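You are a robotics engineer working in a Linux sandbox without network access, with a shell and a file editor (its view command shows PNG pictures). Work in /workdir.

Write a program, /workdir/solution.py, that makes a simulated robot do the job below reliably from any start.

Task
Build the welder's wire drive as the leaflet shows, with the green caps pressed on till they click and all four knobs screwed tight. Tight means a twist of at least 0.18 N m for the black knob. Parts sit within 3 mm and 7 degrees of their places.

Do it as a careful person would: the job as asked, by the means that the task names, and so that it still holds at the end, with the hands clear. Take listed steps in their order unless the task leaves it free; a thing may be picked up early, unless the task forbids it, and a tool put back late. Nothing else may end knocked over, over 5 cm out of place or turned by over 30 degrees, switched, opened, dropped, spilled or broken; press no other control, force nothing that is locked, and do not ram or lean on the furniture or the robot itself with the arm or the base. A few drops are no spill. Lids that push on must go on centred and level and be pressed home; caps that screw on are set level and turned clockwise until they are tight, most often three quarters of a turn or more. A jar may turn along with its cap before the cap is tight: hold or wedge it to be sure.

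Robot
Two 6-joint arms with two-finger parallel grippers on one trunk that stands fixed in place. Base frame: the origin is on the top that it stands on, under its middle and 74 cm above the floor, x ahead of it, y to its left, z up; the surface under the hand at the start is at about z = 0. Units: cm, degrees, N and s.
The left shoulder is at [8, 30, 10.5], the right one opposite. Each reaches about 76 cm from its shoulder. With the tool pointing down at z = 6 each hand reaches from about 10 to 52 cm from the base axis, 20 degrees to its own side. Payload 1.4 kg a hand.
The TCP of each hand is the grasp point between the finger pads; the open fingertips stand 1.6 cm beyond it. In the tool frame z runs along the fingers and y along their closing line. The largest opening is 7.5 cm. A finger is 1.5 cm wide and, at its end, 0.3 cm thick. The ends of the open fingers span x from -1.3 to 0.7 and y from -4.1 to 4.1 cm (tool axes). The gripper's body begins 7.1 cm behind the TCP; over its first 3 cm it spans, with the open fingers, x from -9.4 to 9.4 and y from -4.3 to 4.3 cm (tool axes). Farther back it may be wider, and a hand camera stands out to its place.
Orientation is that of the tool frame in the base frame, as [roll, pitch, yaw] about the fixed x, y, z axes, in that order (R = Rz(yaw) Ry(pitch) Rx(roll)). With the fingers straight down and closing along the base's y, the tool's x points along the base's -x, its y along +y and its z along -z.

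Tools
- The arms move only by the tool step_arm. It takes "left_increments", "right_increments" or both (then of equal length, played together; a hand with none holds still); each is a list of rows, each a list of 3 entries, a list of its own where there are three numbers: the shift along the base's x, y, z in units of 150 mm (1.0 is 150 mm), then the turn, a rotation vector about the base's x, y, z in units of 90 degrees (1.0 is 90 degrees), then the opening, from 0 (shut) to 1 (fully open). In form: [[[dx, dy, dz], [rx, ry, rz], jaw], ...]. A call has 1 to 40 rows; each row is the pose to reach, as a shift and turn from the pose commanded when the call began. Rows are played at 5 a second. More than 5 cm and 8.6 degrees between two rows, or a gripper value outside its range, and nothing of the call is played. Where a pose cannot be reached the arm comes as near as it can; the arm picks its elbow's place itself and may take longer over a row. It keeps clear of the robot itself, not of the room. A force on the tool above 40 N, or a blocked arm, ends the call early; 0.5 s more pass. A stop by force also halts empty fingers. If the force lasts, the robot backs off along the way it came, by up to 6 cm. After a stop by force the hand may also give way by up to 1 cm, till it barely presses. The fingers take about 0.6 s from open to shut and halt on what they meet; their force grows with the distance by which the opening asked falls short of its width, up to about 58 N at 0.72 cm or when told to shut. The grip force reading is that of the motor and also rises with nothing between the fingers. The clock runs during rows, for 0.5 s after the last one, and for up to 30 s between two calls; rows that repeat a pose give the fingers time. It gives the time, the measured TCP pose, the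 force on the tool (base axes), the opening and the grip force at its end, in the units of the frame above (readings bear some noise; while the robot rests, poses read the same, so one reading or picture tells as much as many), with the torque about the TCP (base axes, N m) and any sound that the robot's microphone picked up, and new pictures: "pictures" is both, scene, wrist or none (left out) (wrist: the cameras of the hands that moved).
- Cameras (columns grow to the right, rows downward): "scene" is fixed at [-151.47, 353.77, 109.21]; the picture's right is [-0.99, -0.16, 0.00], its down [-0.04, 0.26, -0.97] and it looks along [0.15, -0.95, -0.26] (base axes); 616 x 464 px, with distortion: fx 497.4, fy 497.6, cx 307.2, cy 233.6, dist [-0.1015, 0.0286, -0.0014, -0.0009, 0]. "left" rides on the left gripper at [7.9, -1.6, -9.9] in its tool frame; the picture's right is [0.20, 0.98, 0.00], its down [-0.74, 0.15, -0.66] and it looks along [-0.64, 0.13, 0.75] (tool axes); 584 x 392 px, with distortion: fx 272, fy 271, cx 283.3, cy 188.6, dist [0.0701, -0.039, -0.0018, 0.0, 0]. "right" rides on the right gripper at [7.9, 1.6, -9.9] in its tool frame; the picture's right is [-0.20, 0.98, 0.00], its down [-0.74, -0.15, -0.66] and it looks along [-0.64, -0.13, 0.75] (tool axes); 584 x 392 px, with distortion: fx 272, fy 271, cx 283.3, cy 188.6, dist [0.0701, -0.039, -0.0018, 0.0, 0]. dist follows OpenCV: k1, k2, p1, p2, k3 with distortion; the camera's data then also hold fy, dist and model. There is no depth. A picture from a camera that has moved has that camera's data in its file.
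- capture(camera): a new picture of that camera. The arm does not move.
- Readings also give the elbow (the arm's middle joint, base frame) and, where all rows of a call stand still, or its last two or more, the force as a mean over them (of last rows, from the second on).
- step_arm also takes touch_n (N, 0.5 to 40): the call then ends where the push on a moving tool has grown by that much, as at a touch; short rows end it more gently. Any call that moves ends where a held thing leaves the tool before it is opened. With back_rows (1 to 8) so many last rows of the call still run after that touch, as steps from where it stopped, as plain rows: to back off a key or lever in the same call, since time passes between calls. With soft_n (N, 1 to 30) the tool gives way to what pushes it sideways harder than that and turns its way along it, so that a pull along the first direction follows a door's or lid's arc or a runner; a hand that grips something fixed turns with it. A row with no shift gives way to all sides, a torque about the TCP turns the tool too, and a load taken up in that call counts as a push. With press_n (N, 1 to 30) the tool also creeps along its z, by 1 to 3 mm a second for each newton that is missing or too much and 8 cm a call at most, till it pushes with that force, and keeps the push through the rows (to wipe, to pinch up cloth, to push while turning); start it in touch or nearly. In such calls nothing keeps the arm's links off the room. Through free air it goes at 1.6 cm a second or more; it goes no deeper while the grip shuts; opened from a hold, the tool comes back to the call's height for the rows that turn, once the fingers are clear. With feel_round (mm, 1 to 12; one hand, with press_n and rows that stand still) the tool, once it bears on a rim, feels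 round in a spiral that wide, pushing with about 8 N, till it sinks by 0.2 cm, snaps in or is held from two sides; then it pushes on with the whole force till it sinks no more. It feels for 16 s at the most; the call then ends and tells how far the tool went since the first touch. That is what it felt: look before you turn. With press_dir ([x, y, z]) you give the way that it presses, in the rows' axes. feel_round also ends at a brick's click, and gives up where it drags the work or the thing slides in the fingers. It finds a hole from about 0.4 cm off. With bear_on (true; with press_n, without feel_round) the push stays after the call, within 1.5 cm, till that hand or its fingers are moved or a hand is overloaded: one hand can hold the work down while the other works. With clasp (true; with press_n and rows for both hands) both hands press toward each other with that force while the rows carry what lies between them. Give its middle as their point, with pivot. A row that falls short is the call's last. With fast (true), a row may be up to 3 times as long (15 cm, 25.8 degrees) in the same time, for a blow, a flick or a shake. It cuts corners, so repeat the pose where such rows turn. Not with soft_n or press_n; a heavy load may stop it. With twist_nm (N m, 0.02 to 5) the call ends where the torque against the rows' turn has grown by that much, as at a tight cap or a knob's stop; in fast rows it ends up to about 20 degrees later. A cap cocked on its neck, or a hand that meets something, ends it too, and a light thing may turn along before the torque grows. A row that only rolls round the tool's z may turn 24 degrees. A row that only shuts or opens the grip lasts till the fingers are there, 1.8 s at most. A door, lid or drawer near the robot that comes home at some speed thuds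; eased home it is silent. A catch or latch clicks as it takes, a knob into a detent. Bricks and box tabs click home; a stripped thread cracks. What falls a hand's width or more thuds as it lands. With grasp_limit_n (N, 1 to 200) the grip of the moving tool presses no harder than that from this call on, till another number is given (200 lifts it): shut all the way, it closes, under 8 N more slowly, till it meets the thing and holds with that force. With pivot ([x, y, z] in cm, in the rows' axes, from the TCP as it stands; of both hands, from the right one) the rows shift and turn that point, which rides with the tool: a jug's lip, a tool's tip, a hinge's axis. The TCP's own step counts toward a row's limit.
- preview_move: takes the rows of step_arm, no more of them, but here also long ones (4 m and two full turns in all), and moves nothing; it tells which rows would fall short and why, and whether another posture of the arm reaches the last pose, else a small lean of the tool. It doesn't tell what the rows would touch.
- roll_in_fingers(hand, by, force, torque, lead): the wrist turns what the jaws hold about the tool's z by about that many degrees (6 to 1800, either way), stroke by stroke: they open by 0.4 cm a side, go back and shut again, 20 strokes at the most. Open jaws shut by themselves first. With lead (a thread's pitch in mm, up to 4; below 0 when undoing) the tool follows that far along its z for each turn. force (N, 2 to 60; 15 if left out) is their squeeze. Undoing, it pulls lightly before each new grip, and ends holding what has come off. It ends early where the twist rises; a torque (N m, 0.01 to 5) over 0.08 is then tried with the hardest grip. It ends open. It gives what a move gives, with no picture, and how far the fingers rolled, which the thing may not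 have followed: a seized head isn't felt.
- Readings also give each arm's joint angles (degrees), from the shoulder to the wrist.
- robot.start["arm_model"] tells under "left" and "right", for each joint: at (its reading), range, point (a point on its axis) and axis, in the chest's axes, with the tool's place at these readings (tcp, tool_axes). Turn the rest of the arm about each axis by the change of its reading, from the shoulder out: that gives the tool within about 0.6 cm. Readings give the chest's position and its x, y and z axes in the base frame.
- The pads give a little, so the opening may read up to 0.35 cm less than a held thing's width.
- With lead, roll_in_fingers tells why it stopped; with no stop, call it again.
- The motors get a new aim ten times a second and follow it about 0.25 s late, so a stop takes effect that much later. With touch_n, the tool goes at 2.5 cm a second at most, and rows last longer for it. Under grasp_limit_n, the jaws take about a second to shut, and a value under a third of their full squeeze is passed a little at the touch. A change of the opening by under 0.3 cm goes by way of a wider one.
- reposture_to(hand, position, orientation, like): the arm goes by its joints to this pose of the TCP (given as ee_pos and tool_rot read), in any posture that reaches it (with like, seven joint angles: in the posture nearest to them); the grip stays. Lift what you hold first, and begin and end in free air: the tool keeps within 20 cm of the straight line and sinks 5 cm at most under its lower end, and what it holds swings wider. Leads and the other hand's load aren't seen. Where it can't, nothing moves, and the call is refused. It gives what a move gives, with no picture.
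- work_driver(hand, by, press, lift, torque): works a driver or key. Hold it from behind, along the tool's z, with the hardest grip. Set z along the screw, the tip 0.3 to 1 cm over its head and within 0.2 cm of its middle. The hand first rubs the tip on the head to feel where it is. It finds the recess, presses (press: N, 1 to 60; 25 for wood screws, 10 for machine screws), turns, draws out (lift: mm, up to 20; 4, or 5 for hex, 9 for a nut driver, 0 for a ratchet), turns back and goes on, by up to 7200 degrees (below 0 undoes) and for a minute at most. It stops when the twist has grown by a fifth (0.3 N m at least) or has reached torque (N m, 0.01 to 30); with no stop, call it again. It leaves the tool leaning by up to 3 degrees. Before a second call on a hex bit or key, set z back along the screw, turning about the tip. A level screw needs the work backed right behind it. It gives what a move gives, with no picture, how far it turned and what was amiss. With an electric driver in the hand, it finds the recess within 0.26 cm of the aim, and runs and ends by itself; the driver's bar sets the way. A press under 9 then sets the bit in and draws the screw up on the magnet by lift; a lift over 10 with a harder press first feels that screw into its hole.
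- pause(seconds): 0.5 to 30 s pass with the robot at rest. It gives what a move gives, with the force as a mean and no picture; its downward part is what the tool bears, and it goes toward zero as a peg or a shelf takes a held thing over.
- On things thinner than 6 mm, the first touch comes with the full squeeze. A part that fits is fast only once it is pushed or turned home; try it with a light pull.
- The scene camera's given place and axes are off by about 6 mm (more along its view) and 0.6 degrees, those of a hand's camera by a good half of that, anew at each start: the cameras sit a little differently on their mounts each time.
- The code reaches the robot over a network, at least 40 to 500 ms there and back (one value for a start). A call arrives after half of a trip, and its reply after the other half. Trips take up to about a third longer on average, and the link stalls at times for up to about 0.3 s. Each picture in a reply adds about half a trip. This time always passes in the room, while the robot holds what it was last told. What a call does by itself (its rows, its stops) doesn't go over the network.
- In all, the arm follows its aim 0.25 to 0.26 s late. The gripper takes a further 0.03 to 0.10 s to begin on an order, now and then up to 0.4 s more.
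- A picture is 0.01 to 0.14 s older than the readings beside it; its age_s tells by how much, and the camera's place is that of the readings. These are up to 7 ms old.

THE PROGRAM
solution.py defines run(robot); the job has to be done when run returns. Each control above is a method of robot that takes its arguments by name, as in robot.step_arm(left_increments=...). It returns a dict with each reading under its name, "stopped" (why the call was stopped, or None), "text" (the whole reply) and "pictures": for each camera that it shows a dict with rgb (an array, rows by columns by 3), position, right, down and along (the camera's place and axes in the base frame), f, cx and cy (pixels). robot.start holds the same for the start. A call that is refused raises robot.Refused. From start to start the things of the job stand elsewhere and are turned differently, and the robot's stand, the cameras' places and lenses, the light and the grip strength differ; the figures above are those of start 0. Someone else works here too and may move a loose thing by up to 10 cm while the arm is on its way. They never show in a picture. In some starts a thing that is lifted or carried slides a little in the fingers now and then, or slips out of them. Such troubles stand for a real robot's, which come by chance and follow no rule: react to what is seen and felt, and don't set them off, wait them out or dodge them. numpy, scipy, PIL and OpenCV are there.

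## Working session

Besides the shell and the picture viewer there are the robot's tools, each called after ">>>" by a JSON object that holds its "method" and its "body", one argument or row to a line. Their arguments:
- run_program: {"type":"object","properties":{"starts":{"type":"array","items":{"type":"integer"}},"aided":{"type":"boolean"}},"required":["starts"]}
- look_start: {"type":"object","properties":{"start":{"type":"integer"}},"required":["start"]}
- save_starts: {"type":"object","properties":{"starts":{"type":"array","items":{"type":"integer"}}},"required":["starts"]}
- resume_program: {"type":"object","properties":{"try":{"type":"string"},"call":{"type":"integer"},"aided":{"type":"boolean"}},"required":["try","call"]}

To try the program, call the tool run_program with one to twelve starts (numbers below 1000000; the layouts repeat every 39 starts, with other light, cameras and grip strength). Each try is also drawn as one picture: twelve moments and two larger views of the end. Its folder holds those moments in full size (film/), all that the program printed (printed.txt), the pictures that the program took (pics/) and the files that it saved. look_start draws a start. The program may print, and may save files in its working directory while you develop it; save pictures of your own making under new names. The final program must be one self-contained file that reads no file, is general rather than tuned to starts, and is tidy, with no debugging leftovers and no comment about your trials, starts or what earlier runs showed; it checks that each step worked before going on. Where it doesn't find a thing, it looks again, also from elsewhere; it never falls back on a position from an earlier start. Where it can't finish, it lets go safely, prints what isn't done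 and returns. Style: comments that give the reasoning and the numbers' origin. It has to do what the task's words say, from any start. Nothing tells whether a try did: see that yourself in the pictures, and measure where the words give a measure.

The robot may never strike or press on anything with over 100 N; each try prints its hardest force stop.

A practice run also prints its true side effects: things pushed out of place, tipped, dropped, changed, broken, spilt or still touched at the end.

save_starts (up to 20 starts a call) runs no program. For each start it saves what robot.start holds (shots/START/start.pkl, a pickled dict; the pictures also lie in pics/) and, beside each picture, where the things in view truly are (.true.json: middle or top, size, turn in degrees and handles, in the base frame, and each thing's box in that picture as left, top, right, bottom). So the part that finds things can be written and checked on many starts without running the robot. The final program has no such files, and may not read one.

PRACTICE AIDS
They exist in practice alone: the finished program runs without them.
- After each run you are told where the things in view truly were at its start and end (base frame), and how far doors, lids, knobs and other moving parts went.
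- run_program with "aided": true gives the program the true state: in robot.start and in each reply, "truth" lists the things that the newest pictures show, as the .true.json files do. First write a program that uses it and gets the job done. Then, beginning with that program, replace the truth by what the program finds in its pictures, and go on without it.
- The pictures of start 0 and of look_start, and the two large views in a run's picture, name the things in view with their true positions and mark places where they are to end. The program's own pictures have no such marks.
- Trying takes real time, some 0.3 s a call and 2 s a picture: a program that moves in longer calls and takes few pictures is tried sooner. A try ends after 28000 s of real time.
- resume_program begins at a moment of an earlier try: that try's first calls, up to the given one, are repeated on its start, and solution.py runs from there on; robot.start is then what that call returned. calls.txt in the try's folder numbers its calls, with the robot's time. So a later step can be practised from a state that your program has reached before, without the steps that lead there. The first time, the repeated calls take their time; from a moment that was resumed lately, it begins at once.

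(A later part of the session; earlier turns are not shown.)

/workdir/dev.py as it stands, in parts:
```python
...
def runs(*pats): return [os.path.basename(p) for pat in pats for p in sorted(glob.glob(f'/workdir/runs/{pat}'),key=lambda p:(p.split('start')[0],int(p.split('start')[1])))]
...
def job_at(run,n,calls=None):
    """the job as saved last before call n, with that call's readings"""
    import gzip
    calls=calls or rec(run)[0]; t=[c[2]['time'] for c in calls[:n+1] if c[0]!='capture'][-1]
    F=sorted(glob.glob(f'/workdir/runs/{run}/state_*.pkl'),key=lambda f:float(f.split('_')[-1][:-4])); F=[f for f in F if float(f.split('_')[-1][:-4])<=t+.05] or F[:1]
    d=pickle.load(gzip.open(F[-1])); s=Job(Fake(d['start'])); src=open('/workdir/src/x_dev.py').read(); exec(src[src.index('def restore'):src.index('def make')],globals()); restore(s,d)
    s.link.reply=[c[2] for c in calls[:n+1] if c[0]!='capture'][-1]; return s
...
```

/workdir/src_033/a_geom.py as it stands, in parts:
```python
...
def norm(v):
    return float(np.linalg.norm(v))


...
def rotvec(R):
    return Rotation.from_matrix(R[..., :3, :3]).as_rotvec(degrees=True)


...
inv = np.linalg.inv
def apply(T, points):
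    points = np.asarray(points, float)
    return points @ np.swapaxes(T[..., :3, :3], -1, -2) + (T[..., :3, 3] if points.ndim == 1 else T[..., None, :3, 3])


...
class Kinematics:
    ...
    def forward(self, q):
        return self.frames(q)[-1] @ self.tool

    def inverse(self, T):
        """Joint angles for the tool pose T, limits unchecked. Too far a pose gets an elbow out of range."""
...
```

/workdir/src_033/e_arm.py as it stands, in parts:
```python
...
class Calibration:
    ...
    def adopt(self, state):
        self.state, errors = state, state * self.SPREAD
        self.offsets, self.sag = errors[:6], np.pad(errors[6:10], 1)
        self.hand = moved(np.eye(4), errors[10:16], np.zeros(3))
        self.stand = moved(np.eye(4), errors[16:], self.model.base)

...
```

```bash
cd /workdir && cat src/m_run.py src/x_dev.py src/x_full.py mkfinal.py head.txt
```

```text
# ----------------------------------------------------------------------------
# The job.
# ----------------------------------------------------------------------------
SETBACKS = (Trouble, ValueError, IndexError, cv2.error)  # an odd picture can leave a fit with nothing to work on


class Job(Fitter):
    def __init__(self, robot):
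        super().__init__(robot)
        self.seats, self.searches, self.setback = leaflet(), 0, None

    def fetchable(self, kind):
        """The loose parts of a kind, searched for if none is known. One that lies on the body has to come off first."""
        for n in range(40):
            parts = [part for part in self.bench.loose if part.kind == kind]
            if parts:
                return [part for part in parts if part.on_body] or parts
            log('search', kind)
            self.searches += 1
            if n % 8 == 5:
                plate = apply(self.bench.body, box(range(-6, 7, 3), range(-9, 10, 3), [1]))
                self.look_at(plate, np.ones(len(plate)), (20, 30))
            else:
                self.search(kind, (18, 30) if n % 2 else (24, 40))
        raise Trouble(f"no {kind} can be found")

    def first_move(self, route, part, seat):
        """The same route, part and seat; or, where that is worth it, those that first put it or a neighbour in a better place."""
        loose, fetching = self.bench.loose, self.route(part, None)
        options = [(route.cost, route, part, seat), (fetching.cost + 10 * HOP, fetching, part, None)]
        for other in [other for other in loose if other is not part and norm(other.middle - part.middle) < 15]:
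            loose.remove(other)
            cost = self.route(part, seat).cost + HOP
            loose.append(other)
            if cost < route.cost:
                clearing = self.route(other, None)
                options.append((cost + clearing.cost + HOP * other.failures, clearing, other, None))
        return min(options, key=lambda option: option[0])[1:]

    def advance(self, parts, seats):
        """Bring one of these parts to one of these seats, or a stop nearer to it, or clear the way to it."""
        options = [(self.route(part, seat), part, seat) for part in parts for seat in seats]
        route, part, seat = min(options, key=lambda option: option[0].cost + HOP * option[1].failures)
        if route.cost > 6 * HOP:
            route, part, seat = self.first_move(route, part, seat)
        try:
            if route.cost == np.inf:
                self.bench.caution = max(self.bench.caution - 0.15, 0.7)
                around = part.middle + np.vstack([circle(radius, 0) for radius in (0, 4, 8)])
                self.look_at(around, np.ones(len(around)), (18, 34))
            route, grasp = self.approach(part, seat, route)
            with self.attempt(grasp):
                self.pick(part, route, grasp)
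        except Trouble:
            part.failures += 1
            if part.failures % 3 == 0:  # it may never have been there; if it is, a search finds it again
                self.bench.lose(part)
            raise
        self.bench.caution = 1.0
        if route.stop is not None:
            self.set_down(route.arm, route.drop)
        elif seat:
            self.fit_in(route.arm, seat)
        else:
            self.put_away(route.arm)

    def empty_hands(self):
        """Put down what a hand still holds. If it has slipped out, the search for it begins below the hand."""
        for arm in self.arms:
            if arm.held:
                arm.grip(0)
            if arm.held and arm.width > 0.5:
                self.put_away(arm)
            if arm.held and arm.width > 0.5:
                raise Trouble(f"the {arm.held.kind} cannot be put down")
            if arm.held:
                arm.held.T = arm.tool @ inv(arm.hold)
                log('LOST', arm.held.kind, arm.held.middle)
                self.bench.lose(arm.held)
                self.bench.flat.discard(arm.held.kind)
                arm.held = None

    def open_seats(self):
        """The open seats of the leaflet's first unfinished step. A pop does not tell which cap came off, so it opens all."""
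        caps = [seat for seat in self.seats if seat.kind == "cap" and seat.part]
        for seat in caps:
            seat.done = self.link.clicks >= len(caps)
        seats = [seat for seat in self.seats if not seat.done]
        return [seat for seat in seats if seat.kind == seats[0].kind]

    def work_on(self, seats):
        """Fasten a part that sits in one of these seats, or else bring one nearer."""
        self.empty_hands()
        kind, filled = seats[0].kind, [seat for seat in seats if seat.part]
        if filled:
            seat = min(filled, key=lambda seat: (seat.fastenings, -self.bench.built.index(seat.part)))
            seat.fastenings += 1
            (self.press_home if kind == "cap" else self.tighten)(seat)
        else:
            self.advance(self.fetchable(kind), seats)

    def build(self):
        if self.bench.body is None:
            self.get_bearings()
        log('SURVEY', [a.name for a in self.arms], self.missing(), len(self.bench.loose), SPY.npic)
        tries = {kind: 10 + 10 * count for kind, count in KIT.items()}
        while seats := self.open_seats():
            save_state(self)
            kind = seats[0].kind
            tries[kind] -= 1
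            if tries[kind] < 0 or self.searches > 150:
                raise Trouble(f"the {kind} gives too much trouble")
            try:
                self.work_on(seats)
            except SETBACKS as trouble:
                log('TROUBLE', trouble if isinstance(trouble, Trouble) else traceback.format_exc())
                self.setback = trouble

    def withdraw(self):
        with contextlib.suppress(*SETBACKS):
            self.empty_hands()
        for arm in self.bench.arms * 2:
            with contextlib.suppress(*SETBACKS):
                if abs(arm.joints - PARK).max() > 5:
                    self.travel(arm, PARK)


def run(robot):
    job = Job(robot)
    try:
        job.build()
    except SETBACKS as trouble:
        print(f"Giving up, since {trouble}. The last setback: {job.setback}.")
    job.withdraw()
    undone = [seat.kind for seat in job.seats if not seat.done]
    print(f"Not built in or not fastened: {', '.join(undone)}." if undone else "The wire drive is built.")


import pickle, time, os, traceback
NAME={'white drive gear':'gear','brass pinion':'pinion','grooved steel roller':'steel','black pressure roller':'roller','green axle cap':'cap','black knob':'knob','blue pressure arm':'arm','red tensioner':'tensioner','yellow wire guide':'yellow','orange middle guide':'orange'}
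np.set_printoptions(precision=2,suppress=True,linewidth=200)
cv2.setNumThreads(1)
class Spy:
    """records calls, pictures and truth"""
    def __init__(s,robot):
        s.r=robot; s.start=robot.start; s.Refused=robot.Refused; s.f=open('rec.pkl','wb'); s.txt=open('log.txt','w',buffering=1); s.n=0; s.last=robot.start; s.truth=robot.start.get('truth'); s.npic=0
        pickle.dump(('start',{},robot.start),s.f)
    def __getattr__(s,name):
        def call(**kw):
            o=getattr(s.r,name)(**kw)
            if name=='preview_move': s.asked=s.__dict__.get('asked',0)+1; return o
            s.n+=1; s.truth=o.get('truth') or s.truth
            for t in o.get('truth') or []:
                if t['name']=='wire drive body': s.by=t['centre'][1]
            if name!='capture': s.last=o
            else: s.npic+=1
            c=dict(o); c['pictures']={h:{**p,'rgb':cv2.imencode('.png',p['rgb'],[cv2.IMWRITE_PNG_COMPRESSION,1])[1]} for h,p in (o.get('pictures') or {}).items()}
            pickle.dump((name,kw,c),s.f); s.f.flush()
            extra=[l for l in o['text'].split('\n') if not l.startswith(('left_','right_','head pan','time','chest','left joints','right joints','stops so far','stopped in row'))]
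            if name!='capture' and (extra or o['stopped']): log('   >>',o['stopped'],'|',' | '.join(extra))
            return o
        return call
    def pace(s):
        s.t0=s.__dict__.get('t0',time.time())
        if s.last['time']-s.r.start['time']>LIMIT or open('log.txt').read().count('TROUBLE')>TROUBLES: raise RuntimeError('dev limit')
    def note(s,tag,data): pickle.dump(('note',tag,data),s.f)
def log(*a): print(f"{SPY.n} {SPY.last['time']:.0f}s c{time.process_time():.0f}",*a,file=SPY.txt)
def spy(robot):
    global SPY
    SPY=Spy(robot); old=Bench.notice
    def notice(self,arm,view,*a,**k):
        r=old(self,arm,view,*a,**k)
        SPY.note('notice',dict(n=SPY.n,h=arm.name,camera=view.camera,mount=arm.mount,w=arm.width,body=self.body,stands=[x.calibration.stand for x in self.arms],loose=[(p.kind,p.T,p.distance,p.score) for p in self.loose],built=[(p.kind,p.T) for p in self.built]))
        return r
    Bench.notice=notice
    return SPY
def save_map(bench,name='map.png'):
    f=bench.floor; im=np.zeros((*f.bare.shape,3),'uint8'); im[f.bare]=(70,110,70); im[f.board>0]=(80,140,180); im[f.blocked>0]=(90,90,90); im[f.tall>0]=(60,60,140); im[f.beyond>0]=(30,30,60); im[f.leaflet>0]=(160,60,160)
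    for sh,T in bench.things(): im[cells_round(apply(T,sh.corners))]=(255,255,255)
    cv2.imwrite(name,im[70:][::-1,::-1])
def true_error(s,part):
    """true minus believed middle in body frame"""
    tr=SPY.truth or []
    c=[t for t in tr if NAME.get(t['name'])==part.kind]
    if not c or 'by' not in SPY.__dict__: return ''
    m=apply(pose(None,(31.75,SPY.by,6.2))@inv(s.bench.body),part.middle); t=min(c,key=lambda t:norm(t['centre']-m))
    return f"TRUE {t['centre']-m} tilt {t['tilt']} yaw {t['yaw']}" if norm(t['centre']-m)<4 else ''
def save_state(s):
    b=s.bench; parts=b.loose+b.built; SPY.pace()
    if any(a.held for a in b.arms): return
    d=dict(body=b.body,floor=b.floor.__dict__,parts=[p.__dict__ for p in parts],nloose=len(b.loose),seats=[(parts.index(x.part) if x.part else None,x.done,x.T) for x in s.seats],used=[a.name for a in s.arms],by=SPY.__dict__.get('by'),mishaps=b.mishaps,n=SPY.n,clicks=s.link.clicks,
           arms=[dict(casts=a.casts,mount=a.mount,state=a.calibration.state,sightings=a.calibration.sightings,aim=a.aim,opening=a.opening) for a in b.arms],start={k:v for k,v in SPY.first.items()})
    d['start']['pictures']={h:d['start']['pictures'][h] for h in ('left','right')}
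    import gzip; pickle.dump(d,gzip.open(f"state_{SPY.last['time']:.1f}.pkl",'wb',1)); log('STATE',SPY.last['time'],'call',SPY.n+SPY.__dict__.get('asked',0))
def restore(s,d):
    b=s.bench; b.body=d['body']; b.floor.__dict__.update(d['floor']); parts=[Part('gear',None) for p in d['parts']]; b.mishaps=d['mishaps']; s.link.clicks=d.get('clicks',0)
    for p,x in zip(parts,d['parts']): p.__dict__.update(x)
    b.loose,b.built=parts[:d['nloose']],parts[d['nloose']:]
    for x,(n,done,T) in zip(s.seats,d['seats']): x.part,x.done,x.T=None if n is None else parts[n],done,T
    for a,x in zip(b.arms,d['arms']): a.mount,a.aim,a.opening=x['mount'],x['aim'],x['opening']; a.calibration.sightings=x['sightings']; a.casts=x.get('casts',a.casts); a.calibration.adopt(x['state'])
    s.arms=[a for n in d['used'] for a in b.arms if a.name==n]
def make(robot,cls):
    """a new job, or one restored from the saved state that fits the resumed moment"""
    import glob,gzip
    r=spy(robot); SPY.first=robot.start
    if robot.start['time']<1: return cls(r)
    now=robot.start; F=glob.glob(f"../*_{os.getcwd().split('_')[-1]}/state_*.pkl"); d=pickle.load(gzip.open(min(F,key=lambda f:(round(abs(float(f.split('_')[-1][:-4])+.05-now['time']),1),-os.path.getmtime(f))))); r.start=SPY.first=d['start']; s=cls(r); s.link.reply=now; SPY.note('first',d['start'])
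    if d['by'] is not None: SPY.by=d['by']
    restore(s,d); return s
LIMIT,TROUBLES=3000,16
def run(robot):
    s=make(robot,Job)
    try: s.build(); print('ALL DONE')
    except Exception as e: log(traceback.format_exc()); print('EXC',e)
    save_map(s.bench); log('END',sum(x.done for x in s.seats)); s.withdraw()
import glob,re
s=''.join(open(f).read() for f in sorted(glob.glob('/workdir/src/[a-w]_*.py')))
s=s.replace('''        if self.bench.body is None:
            self.get_bearings()''','        self.get_bearings()')
s=''.join(l for l in s.splitlines(True) if not re.match(r'\s*(log\(|SPY\.|save_state\()',l))
open('/workdir/final.py','w').write(open('/workdir/head.txt').read()+s); compile(s,'f','exec'); print(len(s.splitlines()),'lines')
"""Build the welder's wire drive.

The hand cameras find the drive's body, and its known shape calibrates each arm. They then map the table and find
the parts. In the leaflet's order each part is picked up, passed on or set upright by way of the table where need
be, measured in the fingers, lowered into its seat and checked in a picture. Caps are pressed until they click and
knobs are turned until they stand the twist. After any setback the robot looks again and plans anew.
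"""
```

```bash
cd /workdir && cat > t65.py <<'E'
from dev import *
for run in runs(*sys.argv[1:]):
    try: s=job_at(run,int(os.environ.get('N',0)))
    except Exception as e: print(run,e); continue
    for a in s.arms:
        c=a.calibration; S=c.sightings; out=[]
        c.adopt(c.state*0)
        for k in range(1,min(len(S),7)+1):
            q,T,P,W=map(np.array,zip(*S[:k]))
            def misfit(state):
                c.adopt(state); E=c.forward(q)@inv(T); M=np.hstack([apply(E,P[:,None])[:,0]-P,rotvec(E)])
                return np.r_[(W@M[...,None]).ravel(),state]
            f=least_squares(misfit,c.state,method='lm',ftol=1e-3); c.adopt(f.x); r=np.linalg.norm(f.fun[:6*k].reshape(k,6),axis=1)
            out.append(f'{f.cost:.0f}({r.argmax()}:{r.max():.0f})')
        print(run,a.name,*out)
E
python t65.py '033*' '032*' '022*'
```

```text
033_start29 right 2(0:0) 2(1:0) 335(0:12) 1291(2:37) 1470(2:40) 1626(2:43)
033_start30 right 7(0:0) 9(0:0) 200(2:11) 291(2:13) 410(2:16) 900(2:34)
033_start32 right 0(0:0) 4(0:1) 6(0:1) 7(0:1) 8(0:2) 9(0:2)
033_start33 right 1(0:0) 3(1:0) 5(0:1) 7(1:1) 11(4:2) 15(4:2)
033_start34 right 1(0:0) 3(1:1) 5(0:1) 9(3:2) 11(3:2) 13(3:2)
033_start34 left 1(0:0) 2(1:0) 3(0:1) 5(3:1) 7(4:1) 9(5:2)
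033_start35 right 1(0:0) 2(0:0) 4(0:1) 6(0:2) 8(0:2) 9(2:2)
033_start35 left 1(0:0) 5(1:1) 5(0:1) 8(1:2) 12(1:3) 13(1:3)
033_start36 right 2(0:0) 6(1:1) 9(2:2) 13(2:2) 16(2:3) 20(2:3)
033_start36 left 2(0:0) 5(1:1) 7(1:1) 10(0:2) 12(0:2) 14(0:2)
033_start37 right 1(0:0) 3(0:1) 5(0:2) 7(2:2) 9(2:2) 12(2:2)
033_start37 left 1(0:0) 2(1:0) 3(2:1) 3(0:1) 5(0:1) 8(5:2)
033_start38 right 0(0:0) 1(0:0) 2(2:1) 4(3:1) 6(4:2) 9(4:2)
033_start38 left 0(0:0) 1(1:0) 5(1:2) 6(2:2) 9(2:2) 10(4:2)
033_start39 right 0(0:0) 3(0:1) 6(0:2) 9(0:2) 10(0:2) 12(0:2)
033_start39 left 2(0:0) 2(0:0) 5(2:1) 14(3:3) 17(1:3) 25(1:4)
033_start43 right 0(0:0) 1(1:0) 3(0:1) 4(1:1) 8(4:2) 9(4:2)
033_start80 right 1(0:0) 3(1:0) 10(1:2) 10(1:2) 11(1:2) 20(1:3)
032_start16 right 1(0:0) 5(0:1) 6(0:1) 10(3:2) 13(3:2) 16(4:2)
032_start16 left 1(0:0) 3(0:0) 7(0:2) 8(0:2) 10(2:2) 13(1:2)
032_start17 right 0(0:0) 1(1:0) 2(0:1) 3(0:1) 6(4:2) 7(4:2)
032_start17 left 1(0:0) 3(1:1) 6(0:2) 7(0:2) 11(4:2) 12(2:2)
032_start20 right 1(0:0) 4(1:1) 18(2:2) 35(2:4) 44(2:5) 49(2:6)
032_start21 right 0(0:0) 2(1:1) 5(2:1) 9(2:2) 14(2:2) 16(1:3)
032_start21 left 2(0:0) 4(0:1) 5(0:1) 10(0:2) 16(0:3) 23(1:3)
032_start22 right 0(0:0) 1(0:0) 2(2:1) 5(3:2) 7(3:2) 8(3:2)
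032_start22 left 0(0:0) 3(0:1) 4(0:1) 5(0:1) 11(4:2) 13(4:3)
032_start25 right 1(0:0) 4(0:0) 4(2:1) 8(0:2) 17(4:3) 23(4:3)
032_start25 left 5(0:0) 7(1:1) 9(1:1) 15(1:3) 18(1:3) 19(1:3)
032_start26 right 0(0:0) 2(1:0) 2(0:1) 4(3:1) 5(2:1) 6(2:1)
032_start26 left 1(0:0) 2(1:0) 2(2:0) 4(3:1) 4(3:1) 7(5:2)
032_start27 right 1(0:0) 6(0:1) 11(0:3) 17(0:4) 21(0:4) 24(0:4)
032_start27 left 1(0:0) 2(0:0) 2(0:1) 5(1:2) 10(1:2) 14(1:2)
032_start28 right 1(0:0) 3(0:1) 5(2:1) 8(2:2) 12(2:2) 15(2:2)
032_start28 left 1(0:0) 2(1:0) 3(0:1) 7(3:1) 7(3:2) 9(3:2)
032_start29 right 2(0:0) 2(0:0) 5(0:1) 8(0:1) 10(2:2) 16(3:3)
032_start30 list index out of range
032_start31 right 0(0:0) 2(0:0) 3(0:1) 4(0:1) 7(0:2) 8(0:2)
032_start31 left 1(0:0) 4(1:1) 7(1:2) 9(1:2) 14(1:3) 15(1:3)
022_start41 right 1(0:0) 3(1:1) 5(1:1) 8(3:2) 13(4:2) 16(4:3)
022_start44 right 0(0:0) 1(0:1) 3(0:1) 5(0:2) 7(0:2) 8(0:2)
022_start47 right 1(0:0) 2(0:0) 4(0:1) 5(0:1) 6(0:1) 11(5:2)
022_start47 left 0(0:0) 3(0:1) 3(1:1) 6(3:2) 8(3:2) 9(3:2)
022_start48 right 1(0:0) 2(0:0) 3(2:1) 4(0:1) 8(2:2) 9(2:2)
022_start48 left 1(0:0) 2(1:1) 5(1:1) 12(0:3) 13(0:3) 19(0:3)
022_start49 right 0(0:0) 3(1:1) 4(1:1) 8(3:2) 9(3:2) 11(4:2)
022_start49 left 1(0:0) 2(0:1) 6(2:2) 7(1:2) 9(2:2) 10(1:2)
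022_start50 right 3(0:0) 6(0:0) 10(2:2) 18(2:3) 32(3:4) 44(3:5)
022_start51 right 0(0:0) 1(1:0) 4(1:1) 6(1:2) 9(1:2) 13(1:2)
022_start52 right 1(0:0) 3(0:1) 4(0:1) 9(0:2) 11(0:3) 14(0:3)
022_start52 left 1(0:0) 2(0:0) 4(2:1) 6(3:1) 8(1:2) 9(1:2)
022_start53 right 0(0:0) 1(1:0) 3(0:1) 4(0:1) 7(4:2) 9(4:2)
022_start53 left 4(0:0) 17(1:2) 52(0:7) 54(0:7) 83(0:10) 86(0:10)
022_start54 right 1(0:0) 5(1:1) 8(2:1) 10(1:1) 11(2:2) 14(2:2)
022_start54 left 1(0:0) 2(0:0) 7(2:2) 9(0:2) 11(0:3) 12(0:2)
022_start57 right 1(0:0) 2(0:0) 5(0:1) 8(3:2) 13(4:3) 14(4:3)
022_start62 right 1(0:0) 2(1:1) 5(1:2) 8(1:2) 15(4:3) 16(4:3)
```

```bash
cd /workdir && cat > t66.py <<'E'
from dev import *
for run in sys.argv[1:]:
    s=job_at(run,0)
    for a in s.arms:
        c=a.calibration; S=c.sightings[:6]; out=[]
        def cost(S):
            c.adopt(c.state*0)
            q,T,P,W=map(np.array,zip(*S))
            def misfit(state):
                c.adopt(state); E=c.forward(q)@inv(T); M=np.hstack([apply(E,P[:,None])[:,0]-P,rotvec(E)])
                return np.r_[(W@M[...,None]).ravel(),state]
            f=least_squares(misfit,c.state,method='lm',ftol=1e-3); c.adopt(f.x); return f.cost
        print(run,a.name,'all',round(cost(S)),'from 2',round(cost(S[2:])),'from 3',round(cost(S[3:])))
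        for k in range(len(S)):
            x=cost(S[:k]+S[k+1:]); q,T,P,W=S[k]; F=c.forward(q); E=F@inv(T)
            print('  without',k,round(x),q.round(),'tool',(T-F)[:3,3],'body',apply(E,P)-P,'turn',rotvec(E),'dq',(c.inverse(T)-q).round(1))
E
python t66.py 033_start29 033_start30 032_start20 022_start50 022_start53
```

```text
033_start29 right all 1626 from 2 1364 from 3 5
  without 0 1511 [  0. -17. 101.  81.  90.  -0.] tool [-0.31 -1.19  0.88] body [ 0.1   0.88 -0.6 ] turn [-1.2   0.42 -0.44] dq [-4.2 -0.4 -1.5  1.7 -2.4 -4. ]
  without 1 1538 [  2. -29. 130.  63. 133. -68.] tool [0.64 0.84 0.15] body [-0.61 -1.2  -0.07] turn [-1.38 -0.28 -0.7 ] dq [ 1.7  1.8 -2.   2.  -1.1  1.9]
  without 2 10 [-62. -64. 127.  83.  60.  39.] tool [2.97 0.81 2.4 ] body [-4.9  -1.41 -3.17] turn [-2.64  7.6   0.76] dq [ 35.8  -2.4   2.  -15.1  22.2  32.3]
  without 3 879 [-46. -19. 126.  58.  58.  52.] tool [-2.39 -0.4  -1.89] body [2.86 0.71 1.85] turn [ 2.4  -3.75 -0.07] dq [-3.4 -1.5  2.5  3.   3.5 -5.6]
  without 4 1495 [-38. -17. 106.  83.  79. -96.] tool [-0.6   0.02  0.03] body [0.98 0.56 0.35] turn [ 3.29 -1.97 -0.23] dq [ 2.  -1.5  1.1 -0.3  3.9  0.9]
  without 5 1470 [-23.  23.  73.  85. 107. -54.] tool [-0.58 -0.53 -0.19] body [0.33 0.85 0.53] turn [ 1.91  2.8  -1.27] dq [-0.7 -4.3  6.3 -5.9  0.6 -2. ]
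033_start30 right all 900 from 2 588 from 3 12
  without 0 874 [ -0. -17. 100.  81.  90.  -0.] tool [ 0.32 -0.2   0.08] body [-0.43  0.38 -0.18] turn [0.6  0.6  0.45] dq [ 0.   0.2 -0.2 -0.6  0.7  0.2]
  without 1 737 [ 26. -38. 117.  76. 104. 104.] tool [ 0.89 -1.7   0.44] body [-1.15  2.48 -1.33] turn [2.12 2.45 1.54] dq [-4.4 -0.9  0.  -1.4  0.7 -4.1]
  without 2 16 [-22. -45. 128.  69.  72.  64.] tool [-0.01  2.69  0.24] body [-0.28 -3.86  0.46] turn [-3.47 -0.97 -3.04] dq [ 7.9  0.3 -0.2  0.3  0.6  5.8]
  without 3 875 [  8. -42. 129.  73.  94. -61.] tool [-0.43  0.45 -0.21] body [ 0.5  -0.57  0.32] turn [-0.53 -0.51 -0.21] dq [ 1.8 -0.4  0.3  0.9  0.3  1.7]
  without 4 849 [-25. -24. 120.  65.  89. -16.] tool [-0.07 -0.88  0.09] body [-0.02  0.96 -0.14] turn [0.62 0.75 0.03] dq [-2.4 -0.2  0.1 -0.8 -0.9 -2.2]
  without 5 410 [-24. -14. 110.  83.  64.  68.] tool [-1.16 -1.83 -1.15] body [1.86 2.44 1.17] turn [ 2.66 -3.11  1.05] dq [-3.4  0.6  0.2  2.7  3.2 -3.2]
032_start20 right all 49 from 2 41 from 3 4
  without 0 44 [ -0. -17. 101.  81.  90.   0.] tool [ 0.03  0.25 -0.05] body [-0.02 -0.25  0.06] turn [-0.11  0.04  0.22] dq [ 0.6 -0.   0.2 -0.2  0.1  0.8]
  without 1 46 [-45. -45. 118.  83.  47.  69.] tool [ 0.03 -0.13  0.21] body [-0.12  0.15 -0.26] turn [ 0.11  0.23 -0.11] dq [-0.6  0.5 -0.6  0.4 -0.4 -0.8]
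  without 2 12 [ 10. -57. 129.  68. 107. 102.] tool [-0.12 -0.59 -0.2 ] body [0.13 0.96 0.03] turn [ 1.61 -0.08 -0.11] dq [-2.5 -0.6  0.5 -0.4 -0.7 -3.1]
  without 3 33 [  5. -41. 125.  68.  97. -57.] tool [ 0.15 -0.12  0.2 ] body [-0.32  0.07 -0.33] turn [-0.57  0.92  0.39] dq [-1.  -0.3 -0.1 -0.6 -0.7 -0.3]
  without 4 42 [-21. -25. 119.  72.  74.  44.] tool [-0.19  0.05 -0.27] body [ 0.23 -0.05  0.29] turn [ 0.01 -0.24 -0.04] dq [-0.  -0.3  0.7 -0.2  0.1 -0.1]
  without 5 44 [-14. -57. 137.  66.  79.  60.] tool [-0.02  0.18  0.02] body [ 0.06 -0.25  0.09] turn [-0.38 -0.29 -0.04] dq [ 0.7  0.2 -0.1  0.2  0.2  0.8]
022_start50 right all 44 from 2 31 from 3 23
  without 0 38 [ -0. -17. 100.  81.  90.  -0.] tool [0.15 0.01 0.16] body [-0.29 -0.04 -0.21] turn [-0.19  0.7   0.07] dq [-0.1 -0.2 -0.3 -0.2 -0.2 -0. ]
  without 1 40 [-19. -42. 126.  52.  87. 102.] tool [-0.1  -0.11  0.01] body [0.1  0.01 0.01] turn [-0.52 -0.01  0.04] dq [-1.1 -0.  -0.   0.2 -1.  -0.6]
  without 2 33 [ 24. -37. 113.  80. 112. 109.] tool [-0.06  0.2  -0.22] body [-0.14 -0.17  0.09] turn [ 0.3   0.76 -0.29] dq [ 1.9 -0.6  1.  -0.4  1.1  1.5]
  without 3 26 [  9. -52. 125.  69. 100. -56.] tool [-0.25 -0.01  0.04] body [ 0.14 -0.14 -0.15] turn [-0.96  0.67  0.14] dq [-1.5 -1.2  0.1  0.1 -1.4 -0.7]
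  without 4 25 [ 41. -38. 140.  68. 138. -23.] tool [ 0.16 -0.25  0.19] body [-0.07  0.37 -0.02] turn [ 1.03 -0.96  0.08] dq [-1.5  0.6 -0.4 -0.3  0.  -2.1]
  without 5 32 [-49. -38. 119.  71.  68. -12.] tool [-0.02  0.05 -0.04] body [0.2  0.09 0.26] turn [ 0.88 -1.11 -0.03] dq [ 2.1 -0.  -0.2 -0.2  2.1  1.5]
022_start53 right all 9 from 2 7 from 3 5
  without 0 7 [  1. -17. 101.  81.  90.   1.] tool [-0.    0.16  0.05] body [-0.02 -0.18 -0.09] turn [-0.07  0.21 -0.07] dq [ 0.4 -0.2 -0.  -0.   0.   0.3]
  without 1 8 [ 54.   1.  91.  75. 113.  41.] tool [ 0.06 -0.08 -0.06] body [-0.04  0.12  0.05] turn [ 0.23 -0.12 -0.01] dq [-0.2  0.1  0.   0.   0.  -0.2]
  without 2 7 [ -0. -61. 125.  77.  55.  38.] tool [-0.   -0.02  0.17] body [ 0.08  0.02 -0.08] turn [-0.11 -0.33  0.1 ] dq [-0.8  0.5 -0.6  0.7 -0.5 -0.6]
  without 3 7 [ 14. -21. 120.  61.  66.  75.] tool [ 0.06 -0.12 -0.01] body [-0.06  0.09  0.01] turn [-0.17 -0.02 -0.05] dq [-0.5  0.1  0.   0.1 -0.3 -0.5]
  without 4 5 [ 11. -41. 145.  35.  55.  92.] tool [-0.03  0.15 -0.16] body [ 0.04 -0.11  0.16] turn [ 0.18 -0.02  0.13] dq [ 0.8 -0.1  0.4 -0.6  0.7  0.7]
  without 5 7 [  18.  -44.  124.   63.   93. -111.] tool [-0.03 -0.11  0.1 ] body [-0.11  0.1  -0.15] turn [-0.07  0.5   0.07] dq [-0.4 -0.5  0.2 -0.2 -0.1 -0.3]
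022_start53 left all 86 from 2 9 from 3 5
  without 0 12 [ 80.  21.  60.  81. 113.  -4.] tool [ 0.62 -0.25 -0.87] body [-0.67  0.59  0.65] turn [0.86 0.48 0.55] dq [-0.8 -1.4  4.5 -4.6 -0.2 -1.4]
  without 1 74 [ 71.  -4. 115.  29. 102.  90.] tool [-0.32 -0.11  0.28] body [ 0.41  0.16 -0.14] turn [-0.05 -0.52  0.23] dq [ 0.3  0.1 -0.9  1.1 -0.3  0.4]
  without 2 77 [  59.    3.  101.   41.   87. -111.] tool [-0.15  0.    0.17] body [ 0.14 -0.22 -0.01] turn [-1.01 -0.2  -0.36] dq [ 0.5  0.5 -1.5  1.9  0.8  0.4]
  without 3 84 [ 26.  14. 101.  35.  39.  85.] tool [0.03 0.11 0.02] body [ 0.06  0.01 -0.18] turn [ 0.63 -0.33  0.11] dq [-0.3  0.1  0.3 -0.4 -0.8  0.1]
  without 4 58 [ 52.  28.  55.  84.  78. -31.] tool [-0.47  0.31  0.48] body [ 0.45 -0.43 -0.36] turn [-0.65  0.25  0.11] dq [ 0.5 -0.6 -0.4  1.5  0.7  0.2]
  without 5 83 [52.  6. 83. 62. 83. 63.] tool [ 0.13  0.01 -0.02] body [-0.13 -0.11  0.09] turn [-0.23 -0.18 -0.3 ] dq [-0.1  0.3 -0.5  0.4  0.1  0.1]
```

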